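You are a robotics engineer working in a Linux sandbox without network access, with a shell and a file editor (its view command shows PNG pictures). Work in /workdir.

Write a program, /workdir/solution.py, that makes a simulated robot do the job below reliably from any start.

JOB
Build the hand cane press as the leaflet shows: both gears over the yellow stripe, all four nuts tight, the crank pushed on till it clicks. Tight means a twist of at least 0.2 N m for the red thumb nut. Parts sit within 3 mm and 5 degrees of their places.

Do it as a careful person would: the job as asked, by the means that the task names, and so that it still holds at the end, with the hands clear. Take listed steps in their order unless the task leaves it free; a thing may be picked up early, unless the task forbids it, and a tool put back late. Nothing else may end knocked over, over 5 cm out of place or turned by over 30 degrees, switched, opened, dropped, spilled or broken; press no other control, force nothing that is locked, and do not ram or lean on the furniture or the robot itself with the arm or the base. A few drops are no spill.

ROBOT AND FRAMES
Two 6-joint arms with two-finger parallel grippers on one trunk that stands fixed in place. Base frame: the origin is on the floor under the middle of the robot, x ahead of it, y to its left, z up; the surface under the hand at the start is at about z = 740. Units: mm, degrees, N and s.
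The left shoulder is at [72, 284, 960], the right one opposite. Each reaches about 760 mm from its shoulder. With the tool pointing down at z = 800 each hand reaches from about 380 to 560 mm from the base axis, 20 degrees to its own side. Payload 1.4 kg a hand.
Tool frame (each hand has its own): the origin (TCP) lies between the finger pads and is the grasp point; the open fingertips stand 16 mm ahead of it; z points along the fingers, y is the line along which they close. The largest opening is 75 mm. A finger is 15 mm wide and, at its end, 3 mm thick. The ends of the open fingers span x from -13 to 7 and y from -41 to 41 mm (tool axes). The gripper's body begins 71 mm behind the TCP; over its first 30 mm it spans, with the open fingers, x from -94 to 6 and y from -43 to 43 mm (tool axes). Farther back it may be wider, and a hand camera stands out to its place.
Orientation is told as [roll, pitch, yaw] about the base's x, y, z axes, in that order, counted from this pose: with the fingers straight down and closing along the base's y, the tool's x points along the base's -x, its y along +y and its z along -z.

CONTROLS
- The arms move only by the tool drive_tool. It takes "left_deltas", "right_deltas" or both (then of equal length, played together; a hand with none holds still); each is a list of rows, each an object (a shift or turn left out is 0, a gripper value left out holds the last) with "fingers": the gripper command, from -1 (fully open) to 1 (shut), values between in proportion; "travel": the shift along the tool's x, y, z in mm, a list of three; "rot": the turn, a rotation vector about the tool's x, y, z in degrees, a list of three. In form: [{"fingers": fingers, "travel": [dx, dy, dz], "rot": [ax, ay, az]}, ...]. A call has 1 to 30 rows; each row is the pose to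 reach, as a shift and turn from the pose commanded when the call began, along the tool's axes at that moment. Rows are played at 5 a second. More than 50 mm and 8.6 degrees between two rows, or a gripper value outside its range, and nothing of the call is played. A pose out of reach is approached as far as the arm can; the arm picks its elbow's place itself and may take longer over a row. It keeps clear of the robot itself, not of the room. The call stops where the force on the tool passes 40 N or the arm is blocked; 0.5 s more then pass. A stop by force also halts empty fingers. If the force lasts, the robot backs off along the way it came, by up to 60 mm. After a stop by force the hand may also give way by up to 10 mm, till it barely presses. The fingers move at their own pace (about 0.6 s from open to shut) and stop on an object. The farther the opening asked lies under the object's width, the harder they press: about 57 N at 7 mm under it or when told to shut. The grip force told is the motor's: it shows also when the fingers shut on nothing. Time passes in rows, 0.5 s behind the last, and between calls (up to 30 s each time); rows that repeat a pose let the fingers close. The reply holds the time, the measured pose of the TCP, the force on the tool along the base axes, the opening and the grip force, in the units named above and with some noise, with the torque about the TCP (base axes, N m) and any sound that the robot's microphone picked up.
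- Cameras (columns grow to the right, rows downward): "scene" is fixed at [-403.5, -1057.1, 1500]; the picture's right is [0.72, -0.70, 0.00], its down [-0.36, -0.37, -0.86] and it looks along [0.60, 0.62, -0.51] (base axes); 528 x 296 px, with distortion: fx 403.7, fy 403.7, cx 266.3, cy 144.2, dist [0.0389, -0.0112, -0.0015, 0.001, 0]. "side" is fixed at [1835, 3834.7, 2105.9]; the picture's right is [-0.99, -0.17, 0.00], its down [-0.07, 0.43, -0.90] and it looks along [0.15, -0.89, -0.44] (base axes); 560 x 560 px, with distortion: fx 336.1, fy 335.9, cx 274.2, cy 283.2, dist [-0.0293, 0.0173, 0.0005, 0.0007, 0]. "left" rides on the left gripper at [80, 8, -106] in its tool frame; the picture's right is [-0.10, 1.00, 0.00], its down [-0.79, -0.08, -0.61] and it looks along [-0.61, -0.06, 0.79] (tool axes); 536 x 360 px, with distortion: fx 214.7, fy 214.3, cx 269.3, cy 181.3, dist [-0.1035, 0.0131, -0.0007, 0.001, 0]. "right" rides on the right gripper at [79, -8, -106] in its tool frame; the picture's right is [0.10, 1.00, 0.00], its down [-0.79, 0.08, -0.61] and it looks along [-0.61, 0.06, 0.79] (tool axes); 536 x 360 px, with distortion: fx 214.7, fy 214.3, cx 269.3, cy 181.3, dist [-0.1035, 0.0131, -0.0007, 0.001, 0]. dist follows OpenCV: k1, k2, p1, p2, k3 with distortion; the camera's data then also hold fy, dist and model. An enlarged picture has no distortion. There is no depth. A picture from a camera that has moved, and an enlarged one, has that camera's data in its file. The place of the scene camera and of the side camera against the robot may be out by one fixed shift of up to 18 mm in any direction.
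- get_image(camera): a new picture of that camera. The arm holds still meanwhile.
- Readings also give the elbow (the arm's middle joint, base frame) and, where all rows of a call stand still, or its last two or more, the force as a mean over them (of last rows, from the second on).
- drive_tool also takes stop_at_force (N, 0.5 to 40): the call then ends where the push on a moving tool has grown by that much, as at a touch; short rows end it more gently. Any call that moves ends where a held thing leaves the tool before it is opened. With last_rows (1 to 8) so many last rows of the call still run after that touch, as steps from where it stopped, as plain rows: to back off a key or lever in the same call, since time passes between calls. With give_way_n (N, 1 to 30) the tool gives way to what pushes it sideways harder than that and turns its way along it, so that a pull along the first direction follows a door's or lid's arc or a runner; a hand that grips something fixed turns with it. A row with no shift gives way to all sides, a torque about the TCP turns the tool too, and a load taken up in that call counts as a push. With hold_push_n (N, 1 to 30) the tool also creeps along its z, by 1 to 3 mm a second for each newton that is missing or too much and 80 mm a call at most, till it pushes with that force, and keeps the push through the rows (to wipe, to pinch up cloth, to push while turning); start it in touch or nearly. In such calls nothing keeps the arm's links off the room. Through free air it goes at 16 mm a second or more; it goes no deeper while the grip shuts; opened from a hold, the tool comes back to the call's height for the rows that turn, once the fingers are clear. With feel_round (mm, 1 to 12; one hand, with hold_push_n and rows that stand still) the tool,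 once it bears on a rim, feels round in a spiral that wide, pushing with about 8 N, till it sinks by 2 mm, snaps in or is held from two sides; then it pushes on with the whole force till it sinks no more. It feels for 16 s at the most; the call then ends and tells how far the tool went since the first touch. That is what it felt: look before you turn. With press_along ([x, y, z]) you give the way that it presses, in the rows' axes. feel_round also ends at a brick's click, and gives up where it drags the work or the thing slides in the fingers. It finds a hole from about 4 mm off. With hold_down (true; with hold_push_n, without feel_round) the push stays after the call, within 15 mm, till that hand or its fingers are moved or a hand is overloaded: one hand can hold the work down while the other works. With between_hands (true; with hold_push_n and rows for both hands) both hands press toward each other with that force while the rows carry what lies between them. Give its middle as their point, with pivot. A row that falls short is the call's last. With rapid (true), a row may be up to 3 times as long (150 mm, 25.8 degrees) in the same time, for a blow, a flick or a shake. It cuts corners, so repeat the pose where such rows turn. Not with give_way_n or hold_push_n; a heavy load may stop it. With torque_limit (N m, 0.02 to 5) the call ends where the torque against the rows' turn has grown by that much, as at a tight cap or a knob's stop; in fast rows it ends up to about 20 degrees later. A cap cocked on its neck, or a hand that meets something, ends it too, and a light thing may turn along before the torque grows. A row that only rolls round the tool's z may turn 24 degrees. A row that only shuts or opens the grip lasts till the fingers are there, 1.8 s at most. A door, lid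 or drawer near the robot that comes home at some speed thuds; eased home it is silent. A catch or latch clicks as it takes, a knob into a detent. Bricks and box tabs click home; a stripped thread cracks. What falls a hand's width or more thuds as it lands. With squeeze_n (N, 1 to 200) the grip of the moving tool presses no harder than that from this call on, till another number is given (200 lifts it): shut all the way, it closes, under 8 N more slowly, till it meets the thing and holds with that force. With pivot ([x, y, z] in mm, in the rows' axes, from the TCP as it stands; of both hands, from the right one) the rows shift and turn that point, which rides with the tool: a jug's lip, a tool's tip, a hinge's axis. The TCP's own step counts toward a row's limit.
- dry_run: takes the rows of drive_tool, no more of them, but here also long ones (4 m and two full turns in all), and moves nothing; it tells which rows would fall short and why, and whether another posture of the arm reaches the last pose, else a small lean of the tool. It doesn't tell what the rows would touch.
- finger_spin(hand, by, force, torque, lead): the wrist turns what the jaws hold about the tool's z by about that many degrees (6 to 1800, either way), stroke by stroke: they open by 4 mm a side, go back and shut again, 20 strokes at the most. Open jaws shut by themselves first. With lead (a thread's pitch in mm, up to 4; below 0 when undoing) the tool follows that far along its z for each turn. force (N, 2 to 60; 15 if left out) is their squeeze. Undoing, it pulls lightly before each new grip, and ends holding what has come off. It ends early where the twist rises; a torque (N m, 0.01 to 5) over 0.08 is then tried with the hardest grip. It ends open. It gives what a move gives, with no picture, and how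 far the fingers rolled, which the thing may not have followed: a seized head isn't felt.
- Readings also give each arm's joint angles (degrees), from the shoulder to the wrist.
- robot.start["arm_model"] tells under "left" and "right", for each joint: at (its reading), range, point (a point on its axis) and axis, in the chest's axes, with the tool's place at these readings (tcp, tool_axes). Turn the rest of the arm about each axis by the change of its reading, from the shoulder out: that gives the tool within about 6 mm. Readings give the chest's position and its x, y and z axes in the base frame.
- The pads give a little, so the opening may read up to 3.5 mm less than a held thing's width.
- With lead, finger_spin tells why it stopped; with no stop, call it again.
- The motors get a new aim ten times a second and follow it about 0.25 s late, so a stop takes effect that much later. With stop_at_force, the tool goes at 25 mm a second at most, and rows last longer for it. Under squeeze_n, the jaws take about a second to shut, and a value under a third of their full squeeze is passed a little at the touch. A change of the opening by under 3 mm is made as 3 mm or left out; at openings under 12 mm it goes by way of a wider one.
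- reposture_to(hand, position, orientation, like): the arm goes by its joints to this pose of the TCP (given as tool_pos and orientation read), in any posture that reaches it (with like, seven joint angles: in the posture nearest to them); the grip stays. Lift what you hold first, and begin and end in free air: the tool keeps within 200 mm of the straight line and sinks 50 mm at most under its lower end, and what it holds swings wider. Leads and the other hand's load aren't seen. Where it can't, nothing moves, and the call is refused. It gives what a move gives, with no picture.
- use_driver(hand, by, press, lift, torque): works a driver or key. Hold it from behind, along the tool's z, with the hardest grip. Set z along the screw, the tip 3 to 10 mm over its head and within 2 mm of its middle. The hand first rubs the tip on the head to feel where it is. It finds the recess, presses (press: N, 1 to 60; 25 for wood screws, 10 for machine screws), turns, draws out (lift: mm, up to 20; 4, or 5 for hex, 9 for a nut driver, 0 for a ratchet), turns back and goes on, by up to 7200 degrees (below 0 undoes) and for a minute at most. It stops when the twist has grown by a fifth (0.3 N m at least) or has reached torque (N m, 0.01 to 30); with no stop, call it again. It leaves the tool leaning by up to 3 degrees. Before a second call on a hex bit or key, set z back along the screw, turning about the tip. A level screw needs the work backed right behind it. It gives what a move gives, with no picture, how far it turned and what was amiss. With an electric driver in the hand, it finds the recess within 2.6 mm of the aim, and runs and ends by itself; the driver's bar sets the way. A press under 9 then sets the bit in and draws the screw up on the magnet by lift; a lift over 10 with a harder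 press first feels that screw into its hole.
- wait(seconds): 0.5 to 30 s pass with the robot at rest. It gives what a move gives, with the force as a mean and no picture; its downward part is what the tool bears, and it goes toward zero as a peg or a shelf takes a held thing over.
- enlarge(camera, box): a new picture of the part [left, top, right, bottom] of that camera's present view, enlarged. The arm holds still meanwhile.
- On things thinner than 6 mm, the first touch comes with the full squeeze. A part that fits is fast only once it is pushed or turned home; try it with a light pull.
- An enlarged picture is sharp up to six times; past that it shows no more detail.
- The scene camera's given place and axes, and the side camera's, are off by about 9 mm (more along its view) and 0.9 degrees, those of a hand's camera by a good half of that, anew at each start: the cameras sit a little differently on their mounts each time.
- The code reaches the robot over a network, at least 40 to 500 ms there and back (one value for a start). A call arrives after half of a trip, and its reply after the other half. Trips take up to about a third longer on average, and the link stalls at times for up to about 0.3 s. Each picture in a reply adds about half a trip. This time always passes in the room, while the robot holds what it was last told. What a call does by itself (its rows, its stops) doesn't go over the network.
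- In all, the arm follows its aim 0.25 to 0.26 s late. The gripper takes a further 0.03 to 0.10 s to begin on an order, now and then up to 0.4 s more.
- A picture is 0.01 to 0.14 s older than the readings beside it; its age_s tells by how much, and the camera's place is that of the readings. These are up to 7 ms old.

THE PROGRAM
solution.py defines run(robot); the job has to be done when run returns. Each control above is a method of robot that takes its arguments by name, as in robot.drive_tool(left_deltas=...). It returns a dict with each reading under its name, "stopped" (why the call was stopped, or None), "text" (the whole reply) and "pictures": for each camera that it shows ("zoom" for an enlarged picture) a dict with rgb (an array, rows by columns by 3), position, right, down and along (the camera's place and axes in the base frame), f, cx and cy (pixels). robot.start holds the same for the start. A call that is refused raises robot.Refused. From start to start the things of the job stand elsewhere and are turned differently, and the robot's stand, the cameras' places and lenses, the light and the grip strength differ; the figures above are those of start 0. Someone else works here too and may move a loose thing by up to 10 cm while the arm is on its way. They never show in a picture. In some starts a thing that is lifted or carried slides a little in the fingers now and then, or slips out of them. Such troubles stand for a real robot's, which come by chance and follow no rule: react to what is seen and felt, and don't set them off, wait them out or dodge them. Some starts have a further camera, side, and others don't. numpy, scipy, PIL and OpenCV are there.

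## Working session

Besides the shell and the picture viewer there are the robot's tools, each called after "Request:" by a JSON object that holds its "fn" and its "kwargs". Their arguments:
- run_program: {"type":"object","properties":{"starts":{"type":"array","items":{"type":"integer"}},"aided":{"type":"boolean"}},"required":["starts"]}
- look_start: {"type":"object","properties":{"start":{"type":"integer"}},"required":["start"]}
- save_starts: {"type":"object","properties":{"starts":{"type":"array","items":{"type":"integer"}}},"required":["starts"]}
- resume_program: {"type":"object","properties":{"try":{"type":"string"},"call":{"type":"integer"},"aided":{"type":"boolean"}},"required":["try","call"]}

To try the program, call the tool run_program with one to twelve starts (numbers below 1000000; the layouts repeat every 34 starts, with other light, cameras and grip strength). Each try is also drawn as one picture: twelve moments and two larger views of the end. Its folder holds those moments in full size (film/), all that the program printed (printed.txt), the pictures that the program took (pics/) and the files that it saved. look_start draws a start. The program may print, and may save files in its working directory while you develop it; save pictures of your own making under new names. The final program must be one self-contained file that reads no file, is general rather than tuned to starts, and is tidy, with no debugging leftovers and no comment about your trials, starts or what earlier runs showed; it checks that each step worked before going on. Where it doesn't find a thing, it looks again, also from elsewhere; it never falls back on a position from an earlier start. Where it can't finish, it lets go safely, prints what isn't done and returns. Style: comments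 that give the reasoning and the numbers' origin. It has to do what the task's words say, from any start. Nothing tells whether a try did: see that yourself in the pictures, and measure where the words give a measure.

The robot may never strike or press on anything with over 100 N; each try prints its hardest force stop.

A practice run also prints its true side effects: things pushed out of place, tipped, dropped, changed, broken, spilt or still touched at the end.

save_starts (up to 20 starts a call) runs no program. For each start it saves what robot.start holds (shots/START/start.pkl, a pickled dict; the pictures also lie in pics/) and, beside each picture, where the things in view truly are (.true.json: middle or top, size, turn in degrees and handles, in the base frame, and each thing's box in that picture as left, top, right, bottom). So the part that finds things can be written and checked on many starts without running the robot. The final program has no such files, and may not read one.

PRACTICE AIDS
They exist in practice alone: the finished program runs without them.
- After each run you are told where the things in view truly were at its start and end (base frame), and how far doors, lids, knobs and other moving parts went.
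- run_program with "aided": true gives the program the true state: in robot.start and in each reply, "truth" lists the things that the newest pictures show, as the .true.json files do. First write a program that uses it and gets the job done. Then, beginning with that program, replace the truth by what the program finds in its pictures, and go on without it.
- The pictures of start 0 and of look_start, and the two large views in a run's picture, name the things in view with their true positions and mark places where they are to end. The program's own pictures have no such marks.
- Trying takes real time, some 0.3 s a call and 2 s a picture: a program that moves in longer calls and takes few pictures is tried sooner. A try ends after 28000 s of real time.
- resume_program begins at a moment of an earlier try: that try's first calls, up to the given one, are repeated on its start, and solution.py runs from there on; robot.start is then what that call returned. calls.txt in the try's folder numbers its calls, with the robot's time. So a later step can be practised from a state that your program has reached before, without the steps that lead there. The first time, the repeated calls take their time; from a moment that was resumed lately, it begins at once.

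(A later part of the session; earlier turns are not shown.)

```bash
cd /workdir; tail -20 /tmp/pa1.txt; ls; ls runs | tail -30; wc -l src/*; ps aux | grep python | head
```

```text
14 [444.  -4.] white(c14) nut(stroke155/-15) nut(stroke145/-40) nut(stroke160/-15) nut(stroke140/-30) crank(c15 [90]) T751 cpu20
15 [451.  -9.] near(putl[482,171]) bridge(c25) nut(stroke145/-30) nut(stroke150/-40) crank(c25 [60]) T743 cpu23
16 [445. 103.] brass(putl[487,269]) white(c15) bridge(putr[407,-93]) nut(stroke155/-20) nut(stroke140/-35) nut(putr[406,-78] stroke160/-15) crank([120]) T779 cpu25
17 [444. -24.] near(putl[486,246]) brass(putr[605,6]) nut(stroke145/-25) nut(stroke150/-25) nut(stroke135/-35) crank(putr[490,-204] [60]) T790 cpu26
18 [444.  37.] near(putr[504,-368]) bridge(c28) nut(stroke155/-20) nut(stroke140/-40) nut(stroke150/-30) crank(putr[424,-159] [90]) T783 cpu24
19 [445.  49.] brass(putr[501,-115]) black(putr[456,-131]) nut(stroke145/-20) nut(stroke135/-40) nut(putr[411,-132] stroke160/-25) crank(putr[415,-159] [90]) T822 cpu27
20 [443. 136.] near(putl[394,300] putr[425,-194]) nut(stroke150/-35) nut(putr[405,-45]) crank(putr[500,-113] c14 [90]) T823 cpu28
21 [443. 200.] near(putl[277,105]) white(putr[289,196]) nut(stroke160/-20) crank(putr[448,-21] c14 [90]) T724 cpu23
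22 [443.  79.] near(putl[335,241]) white(putr[478,-100]) nut(stroke150/-25) nut(stroke135/-40) nut(FAIL no nut could) crank(c14 [90]) T757 cpu23
23 [442.  21.] near(putl[334,180]) nut(stroke155/-15) nut(stroke140/-35) nut(stroke150/-25) crank([0]) T741 cpu21
24 [444.  98.] black(putr[435,-82]) bridge(putr[436,-127]) nut(stroke165/-20) nut(stroke140/-35) nut(putr[360,-84]) crank(putr[360,-125] [90]) T792 cpu26
25 [446. 137.] near(putl[382,-30]) white(putr[487,-27]) nut(stroke160/-15) nut(stroke160/-15) nut(putr[398,-45] stroke140/-30) crank(putr[493,-113] c14 [90]) T787 cpu26
26 [442.  17.] near(putl[346,180]) nut(stroke160/-15) nut(stroke165/-20) nut(stroke140/-35) nut(stroke145/-35) crank(putr[365,-206] [90]) T777 cpu24
27 [443. 128.] bridge(putr[393,-48]) nut(stroke155/-20) nut(stroke140/-35) nut(stroke150/-20) nut(c13) crank([60]) T722 cpu21
28 [445. 187.] near(c21 putl[418,-158]) nut(stroke155/-20) nut(putr[405,7]) crank(c14 putr[438,-72] putr[433,-74] [0]) T839 cpu29
29 [446. 141.] nut(stroke150/-35) crank([0]) T704 cpu17
30 [446.  92.] near(putl[451,257]) bridge(putr[438,-73]) nut(stroke155/-15) nut(stroke140/-40) nut(putr[408,-89] stroke160/-15) crank(putr[489,-133] [0]) T806 cpu25
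31 [445.  -2.] white(c15) nut(stroke165/-15) nut(stroke145/-35) nut(stroke145/-25) crank([0]) T726 cpu19
32 [445.  33.] black(putr[402,-146]) nut(stroke140/-35) nut(stroke150/-30) crank(putr[400,-189] [90]) T834 cpu23
33 [445.  97.] white(c14) nut(stroke155/-25) nut(stroke140/-40) nut(putr[369,-89] stroke165/-15) crank([0]) T710 cpu21
__pycache__
exp
pics
runs
shots
solution.py
src
start0
tools
view
035_start86
035_start87
035_start88
035_start99
036_start83
036_start88
037_start136
037_start137
037_start138
037_start139
037_start140
037_start141
037_start142
037_start143
037_start144
037_start145
037_start146
037_start147
038_start141
038_start144
038_start148
038_start149
038_start150
038_start151
038_start152
038_start153
038_start154
038_start155
038_start156
038_start157
    21 src/00_head.py
    88 src/10_geom.py
   142 src/20_shape.py
    95 src/30_kin.py
   109 src/40_models.py
   236 src/50_vision.py
   259 src/60_hand.py
    64 src/70_kinds.py
   280 src/75_find.py
   143 src/80_grips.py
   230 src/85_plan.py
   230 src/90_bench.py
   276 src/92_handle.py
   419 src/95_job.py
  2592 total
agent    20750  0.0  0.0   4320  2660 ?        S    17:22   0:00 grep python
```

```bash
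cd /workdir; cat /tmp/pa1.txt | head -14; cat tools/plan_all.py; cat src/95_job.py
```

```text
0 [ 437. -245.] near(putr[505,-59]) pan(putr[547,-377]) brass(c22) long(putr[648,-133]) nut(stroke160/-30) feed(putr[367,-430]) crank([60]) T806 cpu32
1 [443.  34.] brass(putr[557,-207]) white(putr[527,-147]) bridge(c16) nut(stroke155/-20) nut(stroke140/-40) nut(stroke150/-35) crank([0]) T828 cpu22
2 [445.  89.] brass(putr[505,-196]) nut(stroke155/-25) nut(stroke140/-40) nut(putr[415,-91] stroke160/-25) crank(c15 putr[432,-157] [0]) T796 cpu24
3 [446. 132.] near(putl[467,282]) white(putr[512,-123]) black(putr[422,-48]) bridge(putr[467,-93]) nut(stroke160/-20) nut(stroke140/-30) nut(putr[422,-48] stroke160/-20) crank(c15 [90]) T823 cpu25
4 [446.  31.] near(putl[405,197]) bridge(c16) nut(stroke155/-15) nut(stroke140/-35) nut(stroke150/-35) crank(putr[415,-177] putr[417,-175] [90]) T826 cpu26
5 [443.  48.] near(putr[455,-102]) white(c14) black(putl[483,228]) nut(stroke155/-30) nut(stroke140/-40) nut(c21 putr[425,-132] stroke150/-25) crank([0]) T776 cpu25
6 [444. 110.] brass(putr[472,-39]) black(putr[459,-70]) bridge(putr[444,-71]) nut(stroke145/-35) nut(c14) crank(c19 putr[464,-69] c14 [90]) T824 cpu25
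7 [441.  21.] nut(stroke170/-15) nut(stroke145/-35) nut(stroke150/-30) crank(c15 [90]) T713 cpu19
8 [443.  40.] brass(putr[554,-200]) bridge(c25) nut(stroke155/-25) nut(stroke140/-40) nut(stroke150/-25) crank(c17 putr[428,-155] [90]) T824 cpu26
9 [443.  50.] white(putr[451,230]) nut(stroke155/-25) nut(stroke135/-40) nut(putr[413,-131] stroke160/-20) feed(FAIL no feed plat) crank([60]) T811 cpu35
10 [444.  77.] white(putr[493,-147]) bridge(c16) nut(stroke150/-35) nut(stroke135/-40) nut(stroke155/-30) crank(c18 putr[372,-146] [90]) T772 cpu23
11 [442. 196.] bridge(FAIL no bridge co) nut(stroke160/-15) feed(putl[404,-1]) crank([0]) T729 cpu19
12 [444.   1.] near(putl[338,403]) nut(stroke160/-20) nut(stroke145/-35) nut(stroke150/-35) crank(c14 [90]) T739 cpu23
13 [444.  43.] bridge(c24) nut(stroke155/-30) nut(stroke140/-40) nut(putr[405,-137] stroke150/-30) crank([0]) T779 cpu22
# whole job with a perfect robot, from each layout's survey
import sys; sys.path.insert(0,'/workdir/tools')
src=open('/workdir/tools/fake.py').read(); exec(src[:src.index('F=Fake()')])
Fake.reposture_to=lambda s,**k:s.reply()
Builder.view_frame=lambda *a:True
Builder.check_place=lambda *a:None
def survey_of(n):
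    if '_' in n: return f'/workdir/runs/{n}/ck/survey.pkl'
    return [f for f in sorted(glob.glob('/workdir/runs/*/ck/survey.pkl')) if int(f.split('start')[1].split('/')[0])%34==int(n)][-1]
SHORTFALL=[float(v) for v in os.environ.get('SF','14,0,0').split(',')]
def drag(s,goal,splay): s.world.press=goal@shift(x=SHORTFALL[1],y=SHORTFALL[0])@turn('z',SHORTFALL[2])
Handler.drag=drag
EV=[]
def wrap(cls,name,after):
    f=getattr(cls,name)
    def g(s,*a,**k):
        r=f(s,*a,**k); after(s,r,*a); return r
    setattr(cls,name,g)
wrap(Handler,'put_down',lambda s,r,h,T:EV.append(f'put{h.name[0]}{T[:2,3].round().astype(int).tolist()}'.replace(' ','')))
_pc=World.pick_costs; LAST={}
def taken(s,r,part,side,onward):
    if r is None: EV.append('miss')
    elif LAST['c']>13: EV.append(f"c{LAST['c']:.0f}")
def pc(s,side,part,later=None,without=None):
    r=_pc(s,side,part,later,without)
    if later is not None: LAST['c']=(r[0]+later[:,None]).min()
    return r
World.pick_costs=pc
wrap(Handler,'take',taken)
wrap(Bench,'search',lambda s,r,*p:EV.append('search'))
Bench.note_parts=lambda s,p:([],[])
def screw(s,place):
    w=s.world
    o=max([(w.strokes(side,place,next(pinches((0,0,2),Y_AXIS,-UP,26,[t],[9]))[0]).max(),t) for side in s.hands for t in range(-40,41,5)],key=lambda o:min(o[0],200)-abs(o[1]))
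    if o[0]<150 or abs(o[1])>10: EV.append(f'stroke{o[0]}/{o[1]}')
Builder.screw_down=screw
for n in sys.argv[1:]:
    F=Fake(); job=restore(Spy(F),survey_of(n)); t=time.process_time()
    for h in job.hands.values(): F.T[h.name]=h.read_pose(); h.bias[:]=0
    out=[]
    def note(name):
        if EV: out.append(f"{name}({' '.join(EV)})"); EV.clear()
    job.attempt(job.draw_near,job.end_costs); note('near')
    for step in job.steps:
        for m in range(step[0].kind.count):
            try: job.attempt(job.fit_one,step)
            except Unfinished as e:
                EV.append('FAIL '+str(e)[:12])
                pl=[p for p in step if not p.part][0]; pl.part=Part(pl.kind,pl.pose); pl.part.fitted=pl.done=True; job.world.parts.append(pl.part)
            if step[0].kind is CRANK: EV.append(str([round(rotvec(p.pose[:3,:3])[0]) for p in step if p.part]))
            note(step[0].kind.name.split()[0])
    print(n,job.world.press[:2,3].round(),*out,f'T{F.t:.0f} cpu{time.process_time()-t:.0f}',flush=True)
# ----------------------------------------------------------------------------
# Building the press
# ----------------------------------------------------------------------------
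PITCH = 1.25         # of the studs' thread (M8)
LOOSE_NUT = 8.5      # a nut slips down to this height above its seat before the thread begins
TIGHT = 0.45         # N m: the 0.2 that is asked, up to 0.2 that the wrist's friction adds to the reading, and a margin
# Where to try again after a snag, in mm: along the camera's line of sight, which it judges worst; across it;
# and at the part's rim, by swinging it between the pads and by twisting it about its way.
PECKS = ((0, 0, 0, 0), (2, 0, 0, 0), (-2, 0, 0, 0), (0, 1.5, 0, 0), (0, -1.5, 0, 0), (0, 0, 3, 0), (0, 0, -3, 0), (4, 0, 0, 0),
         (-4, 0, 0, 0), (0, 0, 0, 2.5), (0, 0, 0, -2.5), (2, 3, 0, 0), (-2, -3, 0, 0), (-2, 3, 0, 0), (2, -3, 0, 0))


class Stroke:
    """How a nut is turned: by the hand, and with the tilt, that give the longest stroke."""

    def __init__(self, world, place):
        options = [(world.strokes(side, place, grip), side, grip, tilt) for side in world.hands for tilt in range(-40, 41, 5)
                   for grip, _, _ in [next(pinches((0, 0, 2), Y_AXIS, -UP, 26, [tilt], [9]))]]
        spans, side, self.grip, _ = max(options, key=lambda option: min(option[0].max(), 200) - abs(option[3]))
        self.hand, self.place, self.span = world.hands[side], place, min(spans.max(), 200)
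        if self.span < 30:
            raise Unfinished('neither hand can turn a nut')
        self.first = 5 * (spans.argmax() + (spans.max() - self.span) // 10)
        self.height = LOOSE_NUT      # of the nut above its seat
        self.nut = world.press @ shift(z=LOOSE_NUT) @ place.pose      # as it shows from the start of the stroke
        self.skew = np.zeros(6)      # how the arm's errors seem to shift it on the way to the stroke's end

    def nut_at(self, share):
        return nudge(self.nut, share * self.skew)

    def tool(self, share, above=0):
        return shift(z=above) @ self.nut_at(share) @ turn('z', -self.first - share * self.span) @ self.grip

    def aims(self, start, end, pace, above=0):
        """From one share of the stroke to another, at so many degrees a row."""
        shares = np.linspace(start, end, int(abs(end - start) * self.span / pace) + 2)
        return list(joints(self.hand.side, np.array([self.tool(share, above) for share in shares])))

    def count(self, share):
        """Notes that the nut has been turned by this share of a stroke."""
        turns = share * self.span / 360
        self.place.turns += turns
        self.height, self.nut = self.height - PITCH * turns, shift(z=-PITCH * turns) @ self.nut


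class Builder(Handler):
    def __init__(self, robot):
        super().__init__(robot)
        self.steps, self.frame_moved, self.doubts = leaflet(), False, []

    def end_costs(self, kind, press=None):
        """For each side, what each grip on a kind of part costs for fitting it in any of its open places."""
        places = [place for step in self.steps for place in step if place.kind is kind and place.part is None]
        return {side: np.min([self.world.place_costs(side, place, self.world.press if press is None else press)[0]
                              for place in places], axis=0) for side in self.hands}

    def fetch(self, places):
        """Gets a part into a hand, in a grip that suits one of the places.

        Returns the hand, that place and how far above it the hand must let go.
        """
        world, kind = self.world, places[0].kind
        plans = {side: np.array([world.place_costs(side, place, world.press) for place in places]) for side in self.hands}
        ends = {side: plan[:, 0].min(0) for side, plan in plans.items()}
        if min(cost.min() for cost in ends.values()) == np.inf:
            raise Unfinished(f'neither hand can reach the place of the {kind.name}')
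        for n in range(12):
            loose = [p for p in world.parts if p.kind is kind and not p.fitted]
            if not loose:
                if not self.look_round(again=False) and not self.look_round(again=True):
                    break
                continue
            later = {side: ends[side].min(1) + kind.grip_costs for side in ends}
            direct = {(p, side): (world.pick_costs(side, p, later[side])[0].min(1) + later[side]).min()
                      for p in loose for side in ends}
            part, side = min(direct, key=direct.get)
            # A second grip after a stop on the way is better than one poor grip, unless such stops haven't helped.
            poor = direct[part, side] > 15 if n < 4 else direct[part, side] == np.inf
            if poor and any(self.move(p, ends, worth=direct[part, side] - 2) for p in loose):
                continue
            if direct[part, side] < np.inf:
                grip = self.take(part, side, ends[side])
                if grip:
                    costs, drops = plans[side][:, :, grip[0], grip[1]].T
                    return self.hands[side], places[costs.argmin()], drops[costs.argmin()]
            elif not any(self.unblock(p, self.end_costs) for p in loose):
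                world.parts.remove(part)      # it may have been mistaken
                self.search(part.middle)
        raise Unfinished(f'no {kind.name} could be taken up')

    def sight(self, hand, press, mm=5):
        """Where the frame is seen from here, which is all that counts. It is expected within so many mm."""
        picture = hand.look(apply(press, FRAME.corners), 5)
        if hand.part:
            picture.screens.append((hand.part.kind.shape, hand.tool @ hand.held, 1.5))
        T, score, edges = self.fit_frame(picture, press, mm, (14, 9, 6, 4, 3))
        if edges.count < (150 if score < self.FRAME_MET else 50):
            return press      # the hand or its load hides too much of it
        if score < self.FRAME_MET:
            turned = np.array([press @ turn('z', a) for a in range(-24, 25, 4)])
            for start in guesses(picture, FRAME, 'green', turned, 0.5, 3, 0.04):
                other, rival, _ = self.fit_frame(picture, self.fit_frame(picture, start, 20, (24, 16, 10))[0], 5, (9, 6, 4, 3))
                if rival > score + 0.04:
                    T, score = other, rival
        # Up to about 13 mm and 3 degrees, the arm's own errors explain a difference.
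        moved = gap(self.world.press, T)
        moved = max(norm(moved[:2]) / 13, abs(moved[5]) / 3)
        self.frame_moved |= score < 0.42 or moved > 1
        if score < 0.42 or moved > 2:
            raise Mishap('the frame is not where it was')
        return T

    def line_up(self, hand, place, T, press):
        """Brings the held part to pose T (press axes) by sight. Returns the frame as seen."""
        for _ in range(4):
            press = self.sight(hand, press, 2.5)
            if not self.check_hold(hand, press) and hand.opening < 4:
                raise Mishap('the fingers are empty')
            self.check_way(hand, place)
            tool = press @ T @ inv(hand.held)
            step = gap(hand.tool, tool)
            near = norm(step[:3]) < 5 and norm(step[3:]) < 2.5
            if not near and not hand.glide(tool, 10):
                raise Mishap('the hand ran into something')
            hand.settle(tool, 1.2, 1 + 2 * near)
            if near:
                break
        return press

    def advance(self, hand, start, end):
        """Takes the held part from one pose to another, in stages so short that a snag does no harm."""
        way = unit(end[:3, 3] - start[:3, 3])
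        for T in line(start, end, 11, 6):
            if not hand.glide(T @ inv(hand.held), 4):
                return False
            for force in (2, 4, None):
                if gap(hand.tool @ hand.held, T)[:3] @ way < 3.5:
                    break
                if force is None:
                    return False
                hand.rattle(T @ inv(hand.held), force * way)
        return hand.part.kind not in (NUT, CRANK) or self.caught(hand, way)

    def caught(self, hand, way):
        """Whether a nut has come over its stud, or the crank over its shaft: it then can't be swayed aside."""
        hand.rattle(hand.tool, 3 * way)
        tool, stands = hand.tool, []
        for y in (8, -8, 0):
            hand.rattle(tool @ shift(y=y), np.zeros(3), (1.5, -1.5, 1, -1, 0))
            stands.append(apply(inv(tool), hand.tool[:3, 3])[1])
        return np.ptp(stands) < 10

    def check_way(self, hand, place):
        """How far above its place the part must be let go, as it lies in the fingers now."""
        cost, drop = self.world.place_costs(hand.side, place, self.world.press, hand)
        if cost == np.inf:
            raise Mishap(f'the {place.kind.name} has slid too far in the fingers')
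        return drop.item()

    def insert(self, hand, place, drop):
        """Brings the held part along its way. Returns the frame as last seen."""
        world, kind = self.world, place.kind
        self.check_way(hand, place)
        if not self.travel(hand, joints(hand.side, world.press @ place.way[0] @ inv(hand.held))):
            raise Mishap('the arm was stopped on its way')
        press = self.sight(hand, world.press)
        self.check_hold(hand, press)
        drop = max(drop, self.check_way(hand, place))
        # A nut slips 6 mm on to its stud before the thread begins; the crank's catch is some way down its socket.
        short = {NUT: shift(z=LOOSE_NUT - 1), CRANK: shift(x=9), STRAINER: shift(z=2)}.get(kind, shift(z=drop))
        corners = [*place.way, short @ place.pose]
        for k, (here, there) in enumerate(zip(corners, corners[1:])):
            hand.retreat.append(press @ here @ inv(hand.held))
            if k < min(place.stations):
                hand.glide(press @ there @ inv(hand.held), 8)
                continue
            way, tool = unit(there[:3, 3] - here[:3, 3]), inv(press) @ hand.tool
            across = unit(np.cross(way, apply(tool, hand.mount[:3, 3]) - here[:3, 3]))
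            for peck in PECKS:
                aside = np.r_[np.dot(peck[:2], [np.cross(way, across), across]),
                              np.degrees(np.dot(peck[2:], [tool[:3, 1], way])) / max(kind.shape.radius, 30)]
                press = self.line_up(hand, place, nudge(here, aside), press)
                if self.advance(hand, press @ nudge(here, aside), press @ nudge(there, aside)):
                    break
                if kind in BLOCKS and gap(press @ place.pose, hand.tool @ hand.held)[2] < place.drop + 3:
                    break      # it is well between the posts; the hand has come down on them
                hand.glide(press @ here @ inv(hand.held), 8)
            else:
                raise Mishap(f'the {kind.name} would not go in')
        return press

    def bed(self, hand, place, press):
        """Presses the held part down lightly and rocks it sideways, so that it finds the bottom of its seat."""
        tool, swing = press @ place.pose @ inv(hand.held), 6 if place.kind is PAN else 4      # the pan may ride on a rail
        hand.weight, hand.push = 0.0, -3 * UP
        rocks = [nudge(tool, np.r_[swing * k * press[:3, 1], 0, 0, 0]) for k in (0, 1, 1, -1, -1, 0.5, -0.5, 0)]
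        hand.play([q + k * SHAKE for q, k in zip(joints(hand.side, np.array(rocks)), FADING)])

    def push_on(self, hand, place, press):
        """Pushes the crank along the shaft, harder each time, till it clicks."""
        tool = press @ shift(x=3) @ place.pose @ inv(hand.held)
        for force in range(6, 39, 4):
            hand.rattle(tool, -force * press[:3, 0], (0, 1.5, -1.5, 1.5, -1.5, 0))
            if hand.clicked:
                return hand.rattle(tool, -force * press[:3, 0], (0, 1, -1, 0))      # to be sure that it is quite home
        raise Mishap('the crank did not click')

    def put_in(self, places):
        """Fetches a part, puts it in one of the places and leaves it there. Returns the hand and that place."""
        hand, place, drop = self.fetch(places)
        part, kind, hand.clicked = hand.part, place.kind, False
        press = self.insert(hand, place, drop)
        if kind is CRANK:
            self.push_on(hand, place, press)
        elif kind in BLOCKS:      # pushed outward, they leave the rollers 2 mm of room at each end instead of none
            hand.rattle(hand.tool, 1.5 * np.sign(place.pose[0, 3]) * press[:3, 0])
        elif kind is STRAINER:      # no seat centres it, so it is let go just above the pan's floor
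            hand.settle(press @ shift(z=2) @ place.pose @ inv(hand.held), 0.8)
        elif kind is not NUT:
            self.bed(hand, place, press)
        self.let_go(hand, 3)
        part.fitted, part.pose, place.part = True, place.pose, part
        if kind is CRANK:
            hand.retreat = [hand.tool @ shift(z=-50)]
        else:
            hand.retreat = [T for T in hand.retreat if T[2, 3] > hand.tool[2, 3] + 20] + [lifted(hand.tool, 20)]
        hand.back_out()
        return hand, place

    def undo(self, place, T=None):
        """Counts a place as empty again. Its part is loose at T (press axes), or lost."""
        part, place.part, place.turns = place.part, None, 0.0
        if T is None:
            self.world.parts.remove(part)
        else:
            part.fitted, part.pose = False, self.world.press @ T
        return part

    def check_place(self, hand, place):
        """Looks whether a part sits in its place, from other sides too if it is hidden or seems not to."""
        world, kind, astray = self.world, place.kind, []
        middle = apply(world.press @ place.pose, kind.shape.middle)
        front = np.degrees(np.arctan2(world.press[1, 1], world.press[0, 1]))
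        for view in (None, (45, 45), (0, 35), (75, 50)):
            q = view and self.viewpoint(hand, middle, 230, front - view[0] * hand.side, view[1], 0, 22)
            if view and (q is None or not self.travel(hand, q, WIDEST)):
                continue
            press = self.sight(hand, world.press)
            picture, screens = hand.look(apply(press @ place.pose, kind.shape.probes), 15), world.screens(place.part, press)
            score, share, T = best_fit(picture, kind, [press @ place.pose], springs(2.5, 2.5), 4, screens)
            if score < FAIR_FIT:      # it may hang higher up
                higher = [press @ shift(z=z) @ place.pose for z in (5, 10, 16)]
                score, share, T = best_fit(picture, kind, higher, springs(3, 5), 4, screens)
            if score > FAIR_FIT and share > 0.25:
                off = gap(place.pose, inv(press) @ T)
                if norm(off[:3]) < 2.8 and norm(off[3:]) < 4.5:
                    return
                astray.append(inv(press) @ T)
        if len(astray) > 1 and norm(astray[0][:3, 3] - astray[-1][:3, 3]) < 3:
            self.undo(place, astray[-1])
            raise Mishap(f'the {kind.name} sits askew')
        # If it doesn't lie beside the press either, it can only be in there.
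        part = self.undo(place)
        if self.search(world.press[:3, 3]):
            raise Mishap(f'the {kind.name} has fallen out')
        world.parts.append(part)
        place.part = part
        self.doubts.append(kind.name)

    # -- nuts --------------------------------------------------------------------
    def see_nut(self, stroke, end):
        """Looks from the start (0) or the end (1) of the stroke where the nut is, and how far above its seat."""
        hand, place, expected = stroke.hand, stroke.place, stroke.nut_at(end)
        seat = self.sight(hand, expected @ inv(place.pose) @ shift(z=-stroke.height), 2.5) @ place.pose
        picture = hand.look(apply(expected, NUT.shape.probes), 16)
        nut = seat @ shift(z=stroke.height)
        starts = [nut, expected] + guesses(picture, NUT.shape, NUT.colour, expected[None], 1.0, 1, 0.06)
        score, _, T = best_fit(picture, NUT, starts, springs(6, 2), 4)
        if score > FAIR_FIT:
            # Along the line of sight the frame's place and the nut's agree least, so that way counts little.
            ray, up = unit(T[:3, 3] - picture.eye), seat[:3, 2]
            weights = up - 0.96 * (up @ ray) * ray
            nut[:3, 3], stroke.height = T[:3, 3], weights @ (T - seat)[:3, 3] / (weights @ up)
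        elif max(sample(picture.colour(NUT.colour), picture.project(apply(T, NUT.shape.skin))[0][None]).mean()
                 for T in starts) < 0.25:      # a nut that merely leans on the stud's tip fits badly, but its red shows
            self.undo(place)
            raise Mishap('a nut has come off its stud')
        if end:
            stroke.skew = gap(stroke.nut, nut)
        else:
            stroke.nut = nut

    @staticmethod
    def come_down(stroke):
        """Near its limits the wrist stays short of its aim; without a halt just above the nut, a finger would land on it."""
        stroke.hand.settle(stroke.tool(0, 18), 3, 2)
        stroke.hand.glide(stroke.tool(0), 8)

    def grip_nut(self, stroke):
        """Takes the nut at the start of a stroke, with a grip so light that it would slip before it strained the thread."""
        hand = stroke.hand
        for _ in range(4):
            hand.settle(stroke.tool(0), 3, 2, FADING[2:])
            hand.grip(0, 18)
            if 22.5 < hand.opening < 28:
                return
            hand.grip(42)
            hand.glide(shift(z=25) @ hand.tool, 10)
            self.see_nut(stroke, 0)
            self.come_down(stroke)
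        self.frame_moved = True
        raise Mishap('the fingers missed the nut on its stud')

    def tighten(self, hand, path, stud):
        """Turns a seated nut slowly with a hard grip, then by small steps; False if it still turns on."""
        hand.grip(0, 45)
        if hand.play(path, torque_limit=0.3):
            return False
        # The wrist yields about 6 degrees for each N m. Only at rest is the reading sure.
        for lead in np.arange(3, 6, 0.25):
            hand.play([joints(hand.side, stud @ turn('z', -lead) @ inv(stud) @ hand.tool)] * 3)
            if hand.reading('ft_torque')[2] > TIGHT:
                return True
        return False

    def screw_down(self, place):
        """Runs a nut down stroke by stroke and tightens it."""
        stroke = Stroke(self.world, place)
        hand, span, blocked = stroke.hand, stroke.span, 0      # blocked: how many strokes in a row the twist has ended
        if not self.travel(hand, stroke.aims(0, 0, 20, 27)[0], 42):
            raise Mishap('the arm was stopped on its way')
        for end in (0, 1):
            self.see_nut(stroke, end)
            hand.play(hand.led(stroke.aims(end, 1 - end, 8, 27)))
        try:
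            self.come_down(stroke)
            for n in range(int(14 * 360 / span)):      # it takes 7 turns
                if n % 4 == 0 or stroke.height < 2.5 or blocked:
                    self.see_nut(stroke, 0)
                self.grip_nut(stroke)
                # The height may be seen 4 mm too great or more, so repeated stops and the turns made count too.
                seated = blocked and stroke.height < 3 * min(blocked, 2) or blocked > 2 and place.turns > 5
                near = blocked or place.turns > 5.8 or stroke.height < 1.2 + PITCH * span / 360
                if seated and self.tighten(hand, stroke.aims(0, min(0.5, 50 / span), 1.7), stroke.nut):
                    return
                hand.push = -4 * UP * (n < 2)      # till the thread has caught, the hand could lift the nut off
                path = stroke.aims(0, 1, 5 if near else 14)
                free = seated or hand.play(path, torque_limit=0.15 if near else 0.3, rapid=not near)
                turned = np.argmin(norm(np.array(path) - hand.q)) / (len(path) - 1)
                stroke.count(turned)
                blocked, hand.push = 0 if free else blocked + 1, np.zeros(3)
                if n < 2 or seated:
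                    hand.relax()
                hand.grip(42)
                if n == 0 and free:
                    self.see_nut(stroke, 1)
                back = hand.led(stroke.aims(turned, 0, 20))
                hand.play(back + back[-1:], rapid=True)
            raise Mishap('a nut does not get tight')
        finally:
            hand.relax()
            hand.grip(42)
            hand.glide(shift(z=30) @ hand.tool, 10)

    # -- the whole job -------------------------------------------------------------
    def fit_one(self, places):
        """Fits one more part of a step, or finishes the one that is in its place already."""
        begun = [(self.hands[-1], place) for place in places if place.part and not place.done]
        hand, place = begun[0] if begun else self.put_in([place for place in places if not place.part])
        if place.kind is NUT:
            self.screw_down(place)
        elif place.kind is not CRANK:      # its click has told that
            self.check_place(hand, place)
        place.done = True

    def attempt(self, step, *arguments):
        """Does a step; after a mishap, gets the hands clear and empty and tries again."""
        for n in range(7):
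            try:
                self.empty_hands()
                if self.frame_moved or n == 3:
                    self.review_frame()
                    self.frame_moved = False
                    self.draw_near(self.end_costs, 45)
                return step(*arguments)
            except (Mishap, self.robot.Refused) as mishap:
                trouble = str(mishap)
        raise Unfinished(trouble)

    def left_to_do(self):
        return [step[0].kind.name for step in self.steps for _ in range(step[0].kind.count - sum(place.done for place in step))]

    def build(self):
        self.get_bearings()
        self.survey()
        self.attempt(self.draw_near, self.end_costs)
        for step in self.steps:
            for _ in range(step[0].kind.count):
                self.attempt(self.fit_one, step)

    def stand_clear(self):
        """Leaves the hands empty and drawn in, high above the table."""
        for _ in range(2):
            with contextlib.suppress(Mishap, Unfinished, self.robot.Refused):
                self.empty_hands()
        for hand in self.hands.values():
            with contextlib.suppress(Mishap, self.robot.Refused):
                self.arch(hand, folded(hand.side, 20))


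def run(robot):
    builder = Builder(robot)
    try:
        builder.build()
    except (Unfinished, Mishap, robot.Refused) as trouble:
        print(f'Stopped, as {trouble}. Not done: {", ".join(builder.left_to_do())}.')
    builder.stand_clear()
    if builder.doubts:
        print(f'Put in, but not clearly seen in place: {", ".join(builder.doubts)}.')
```

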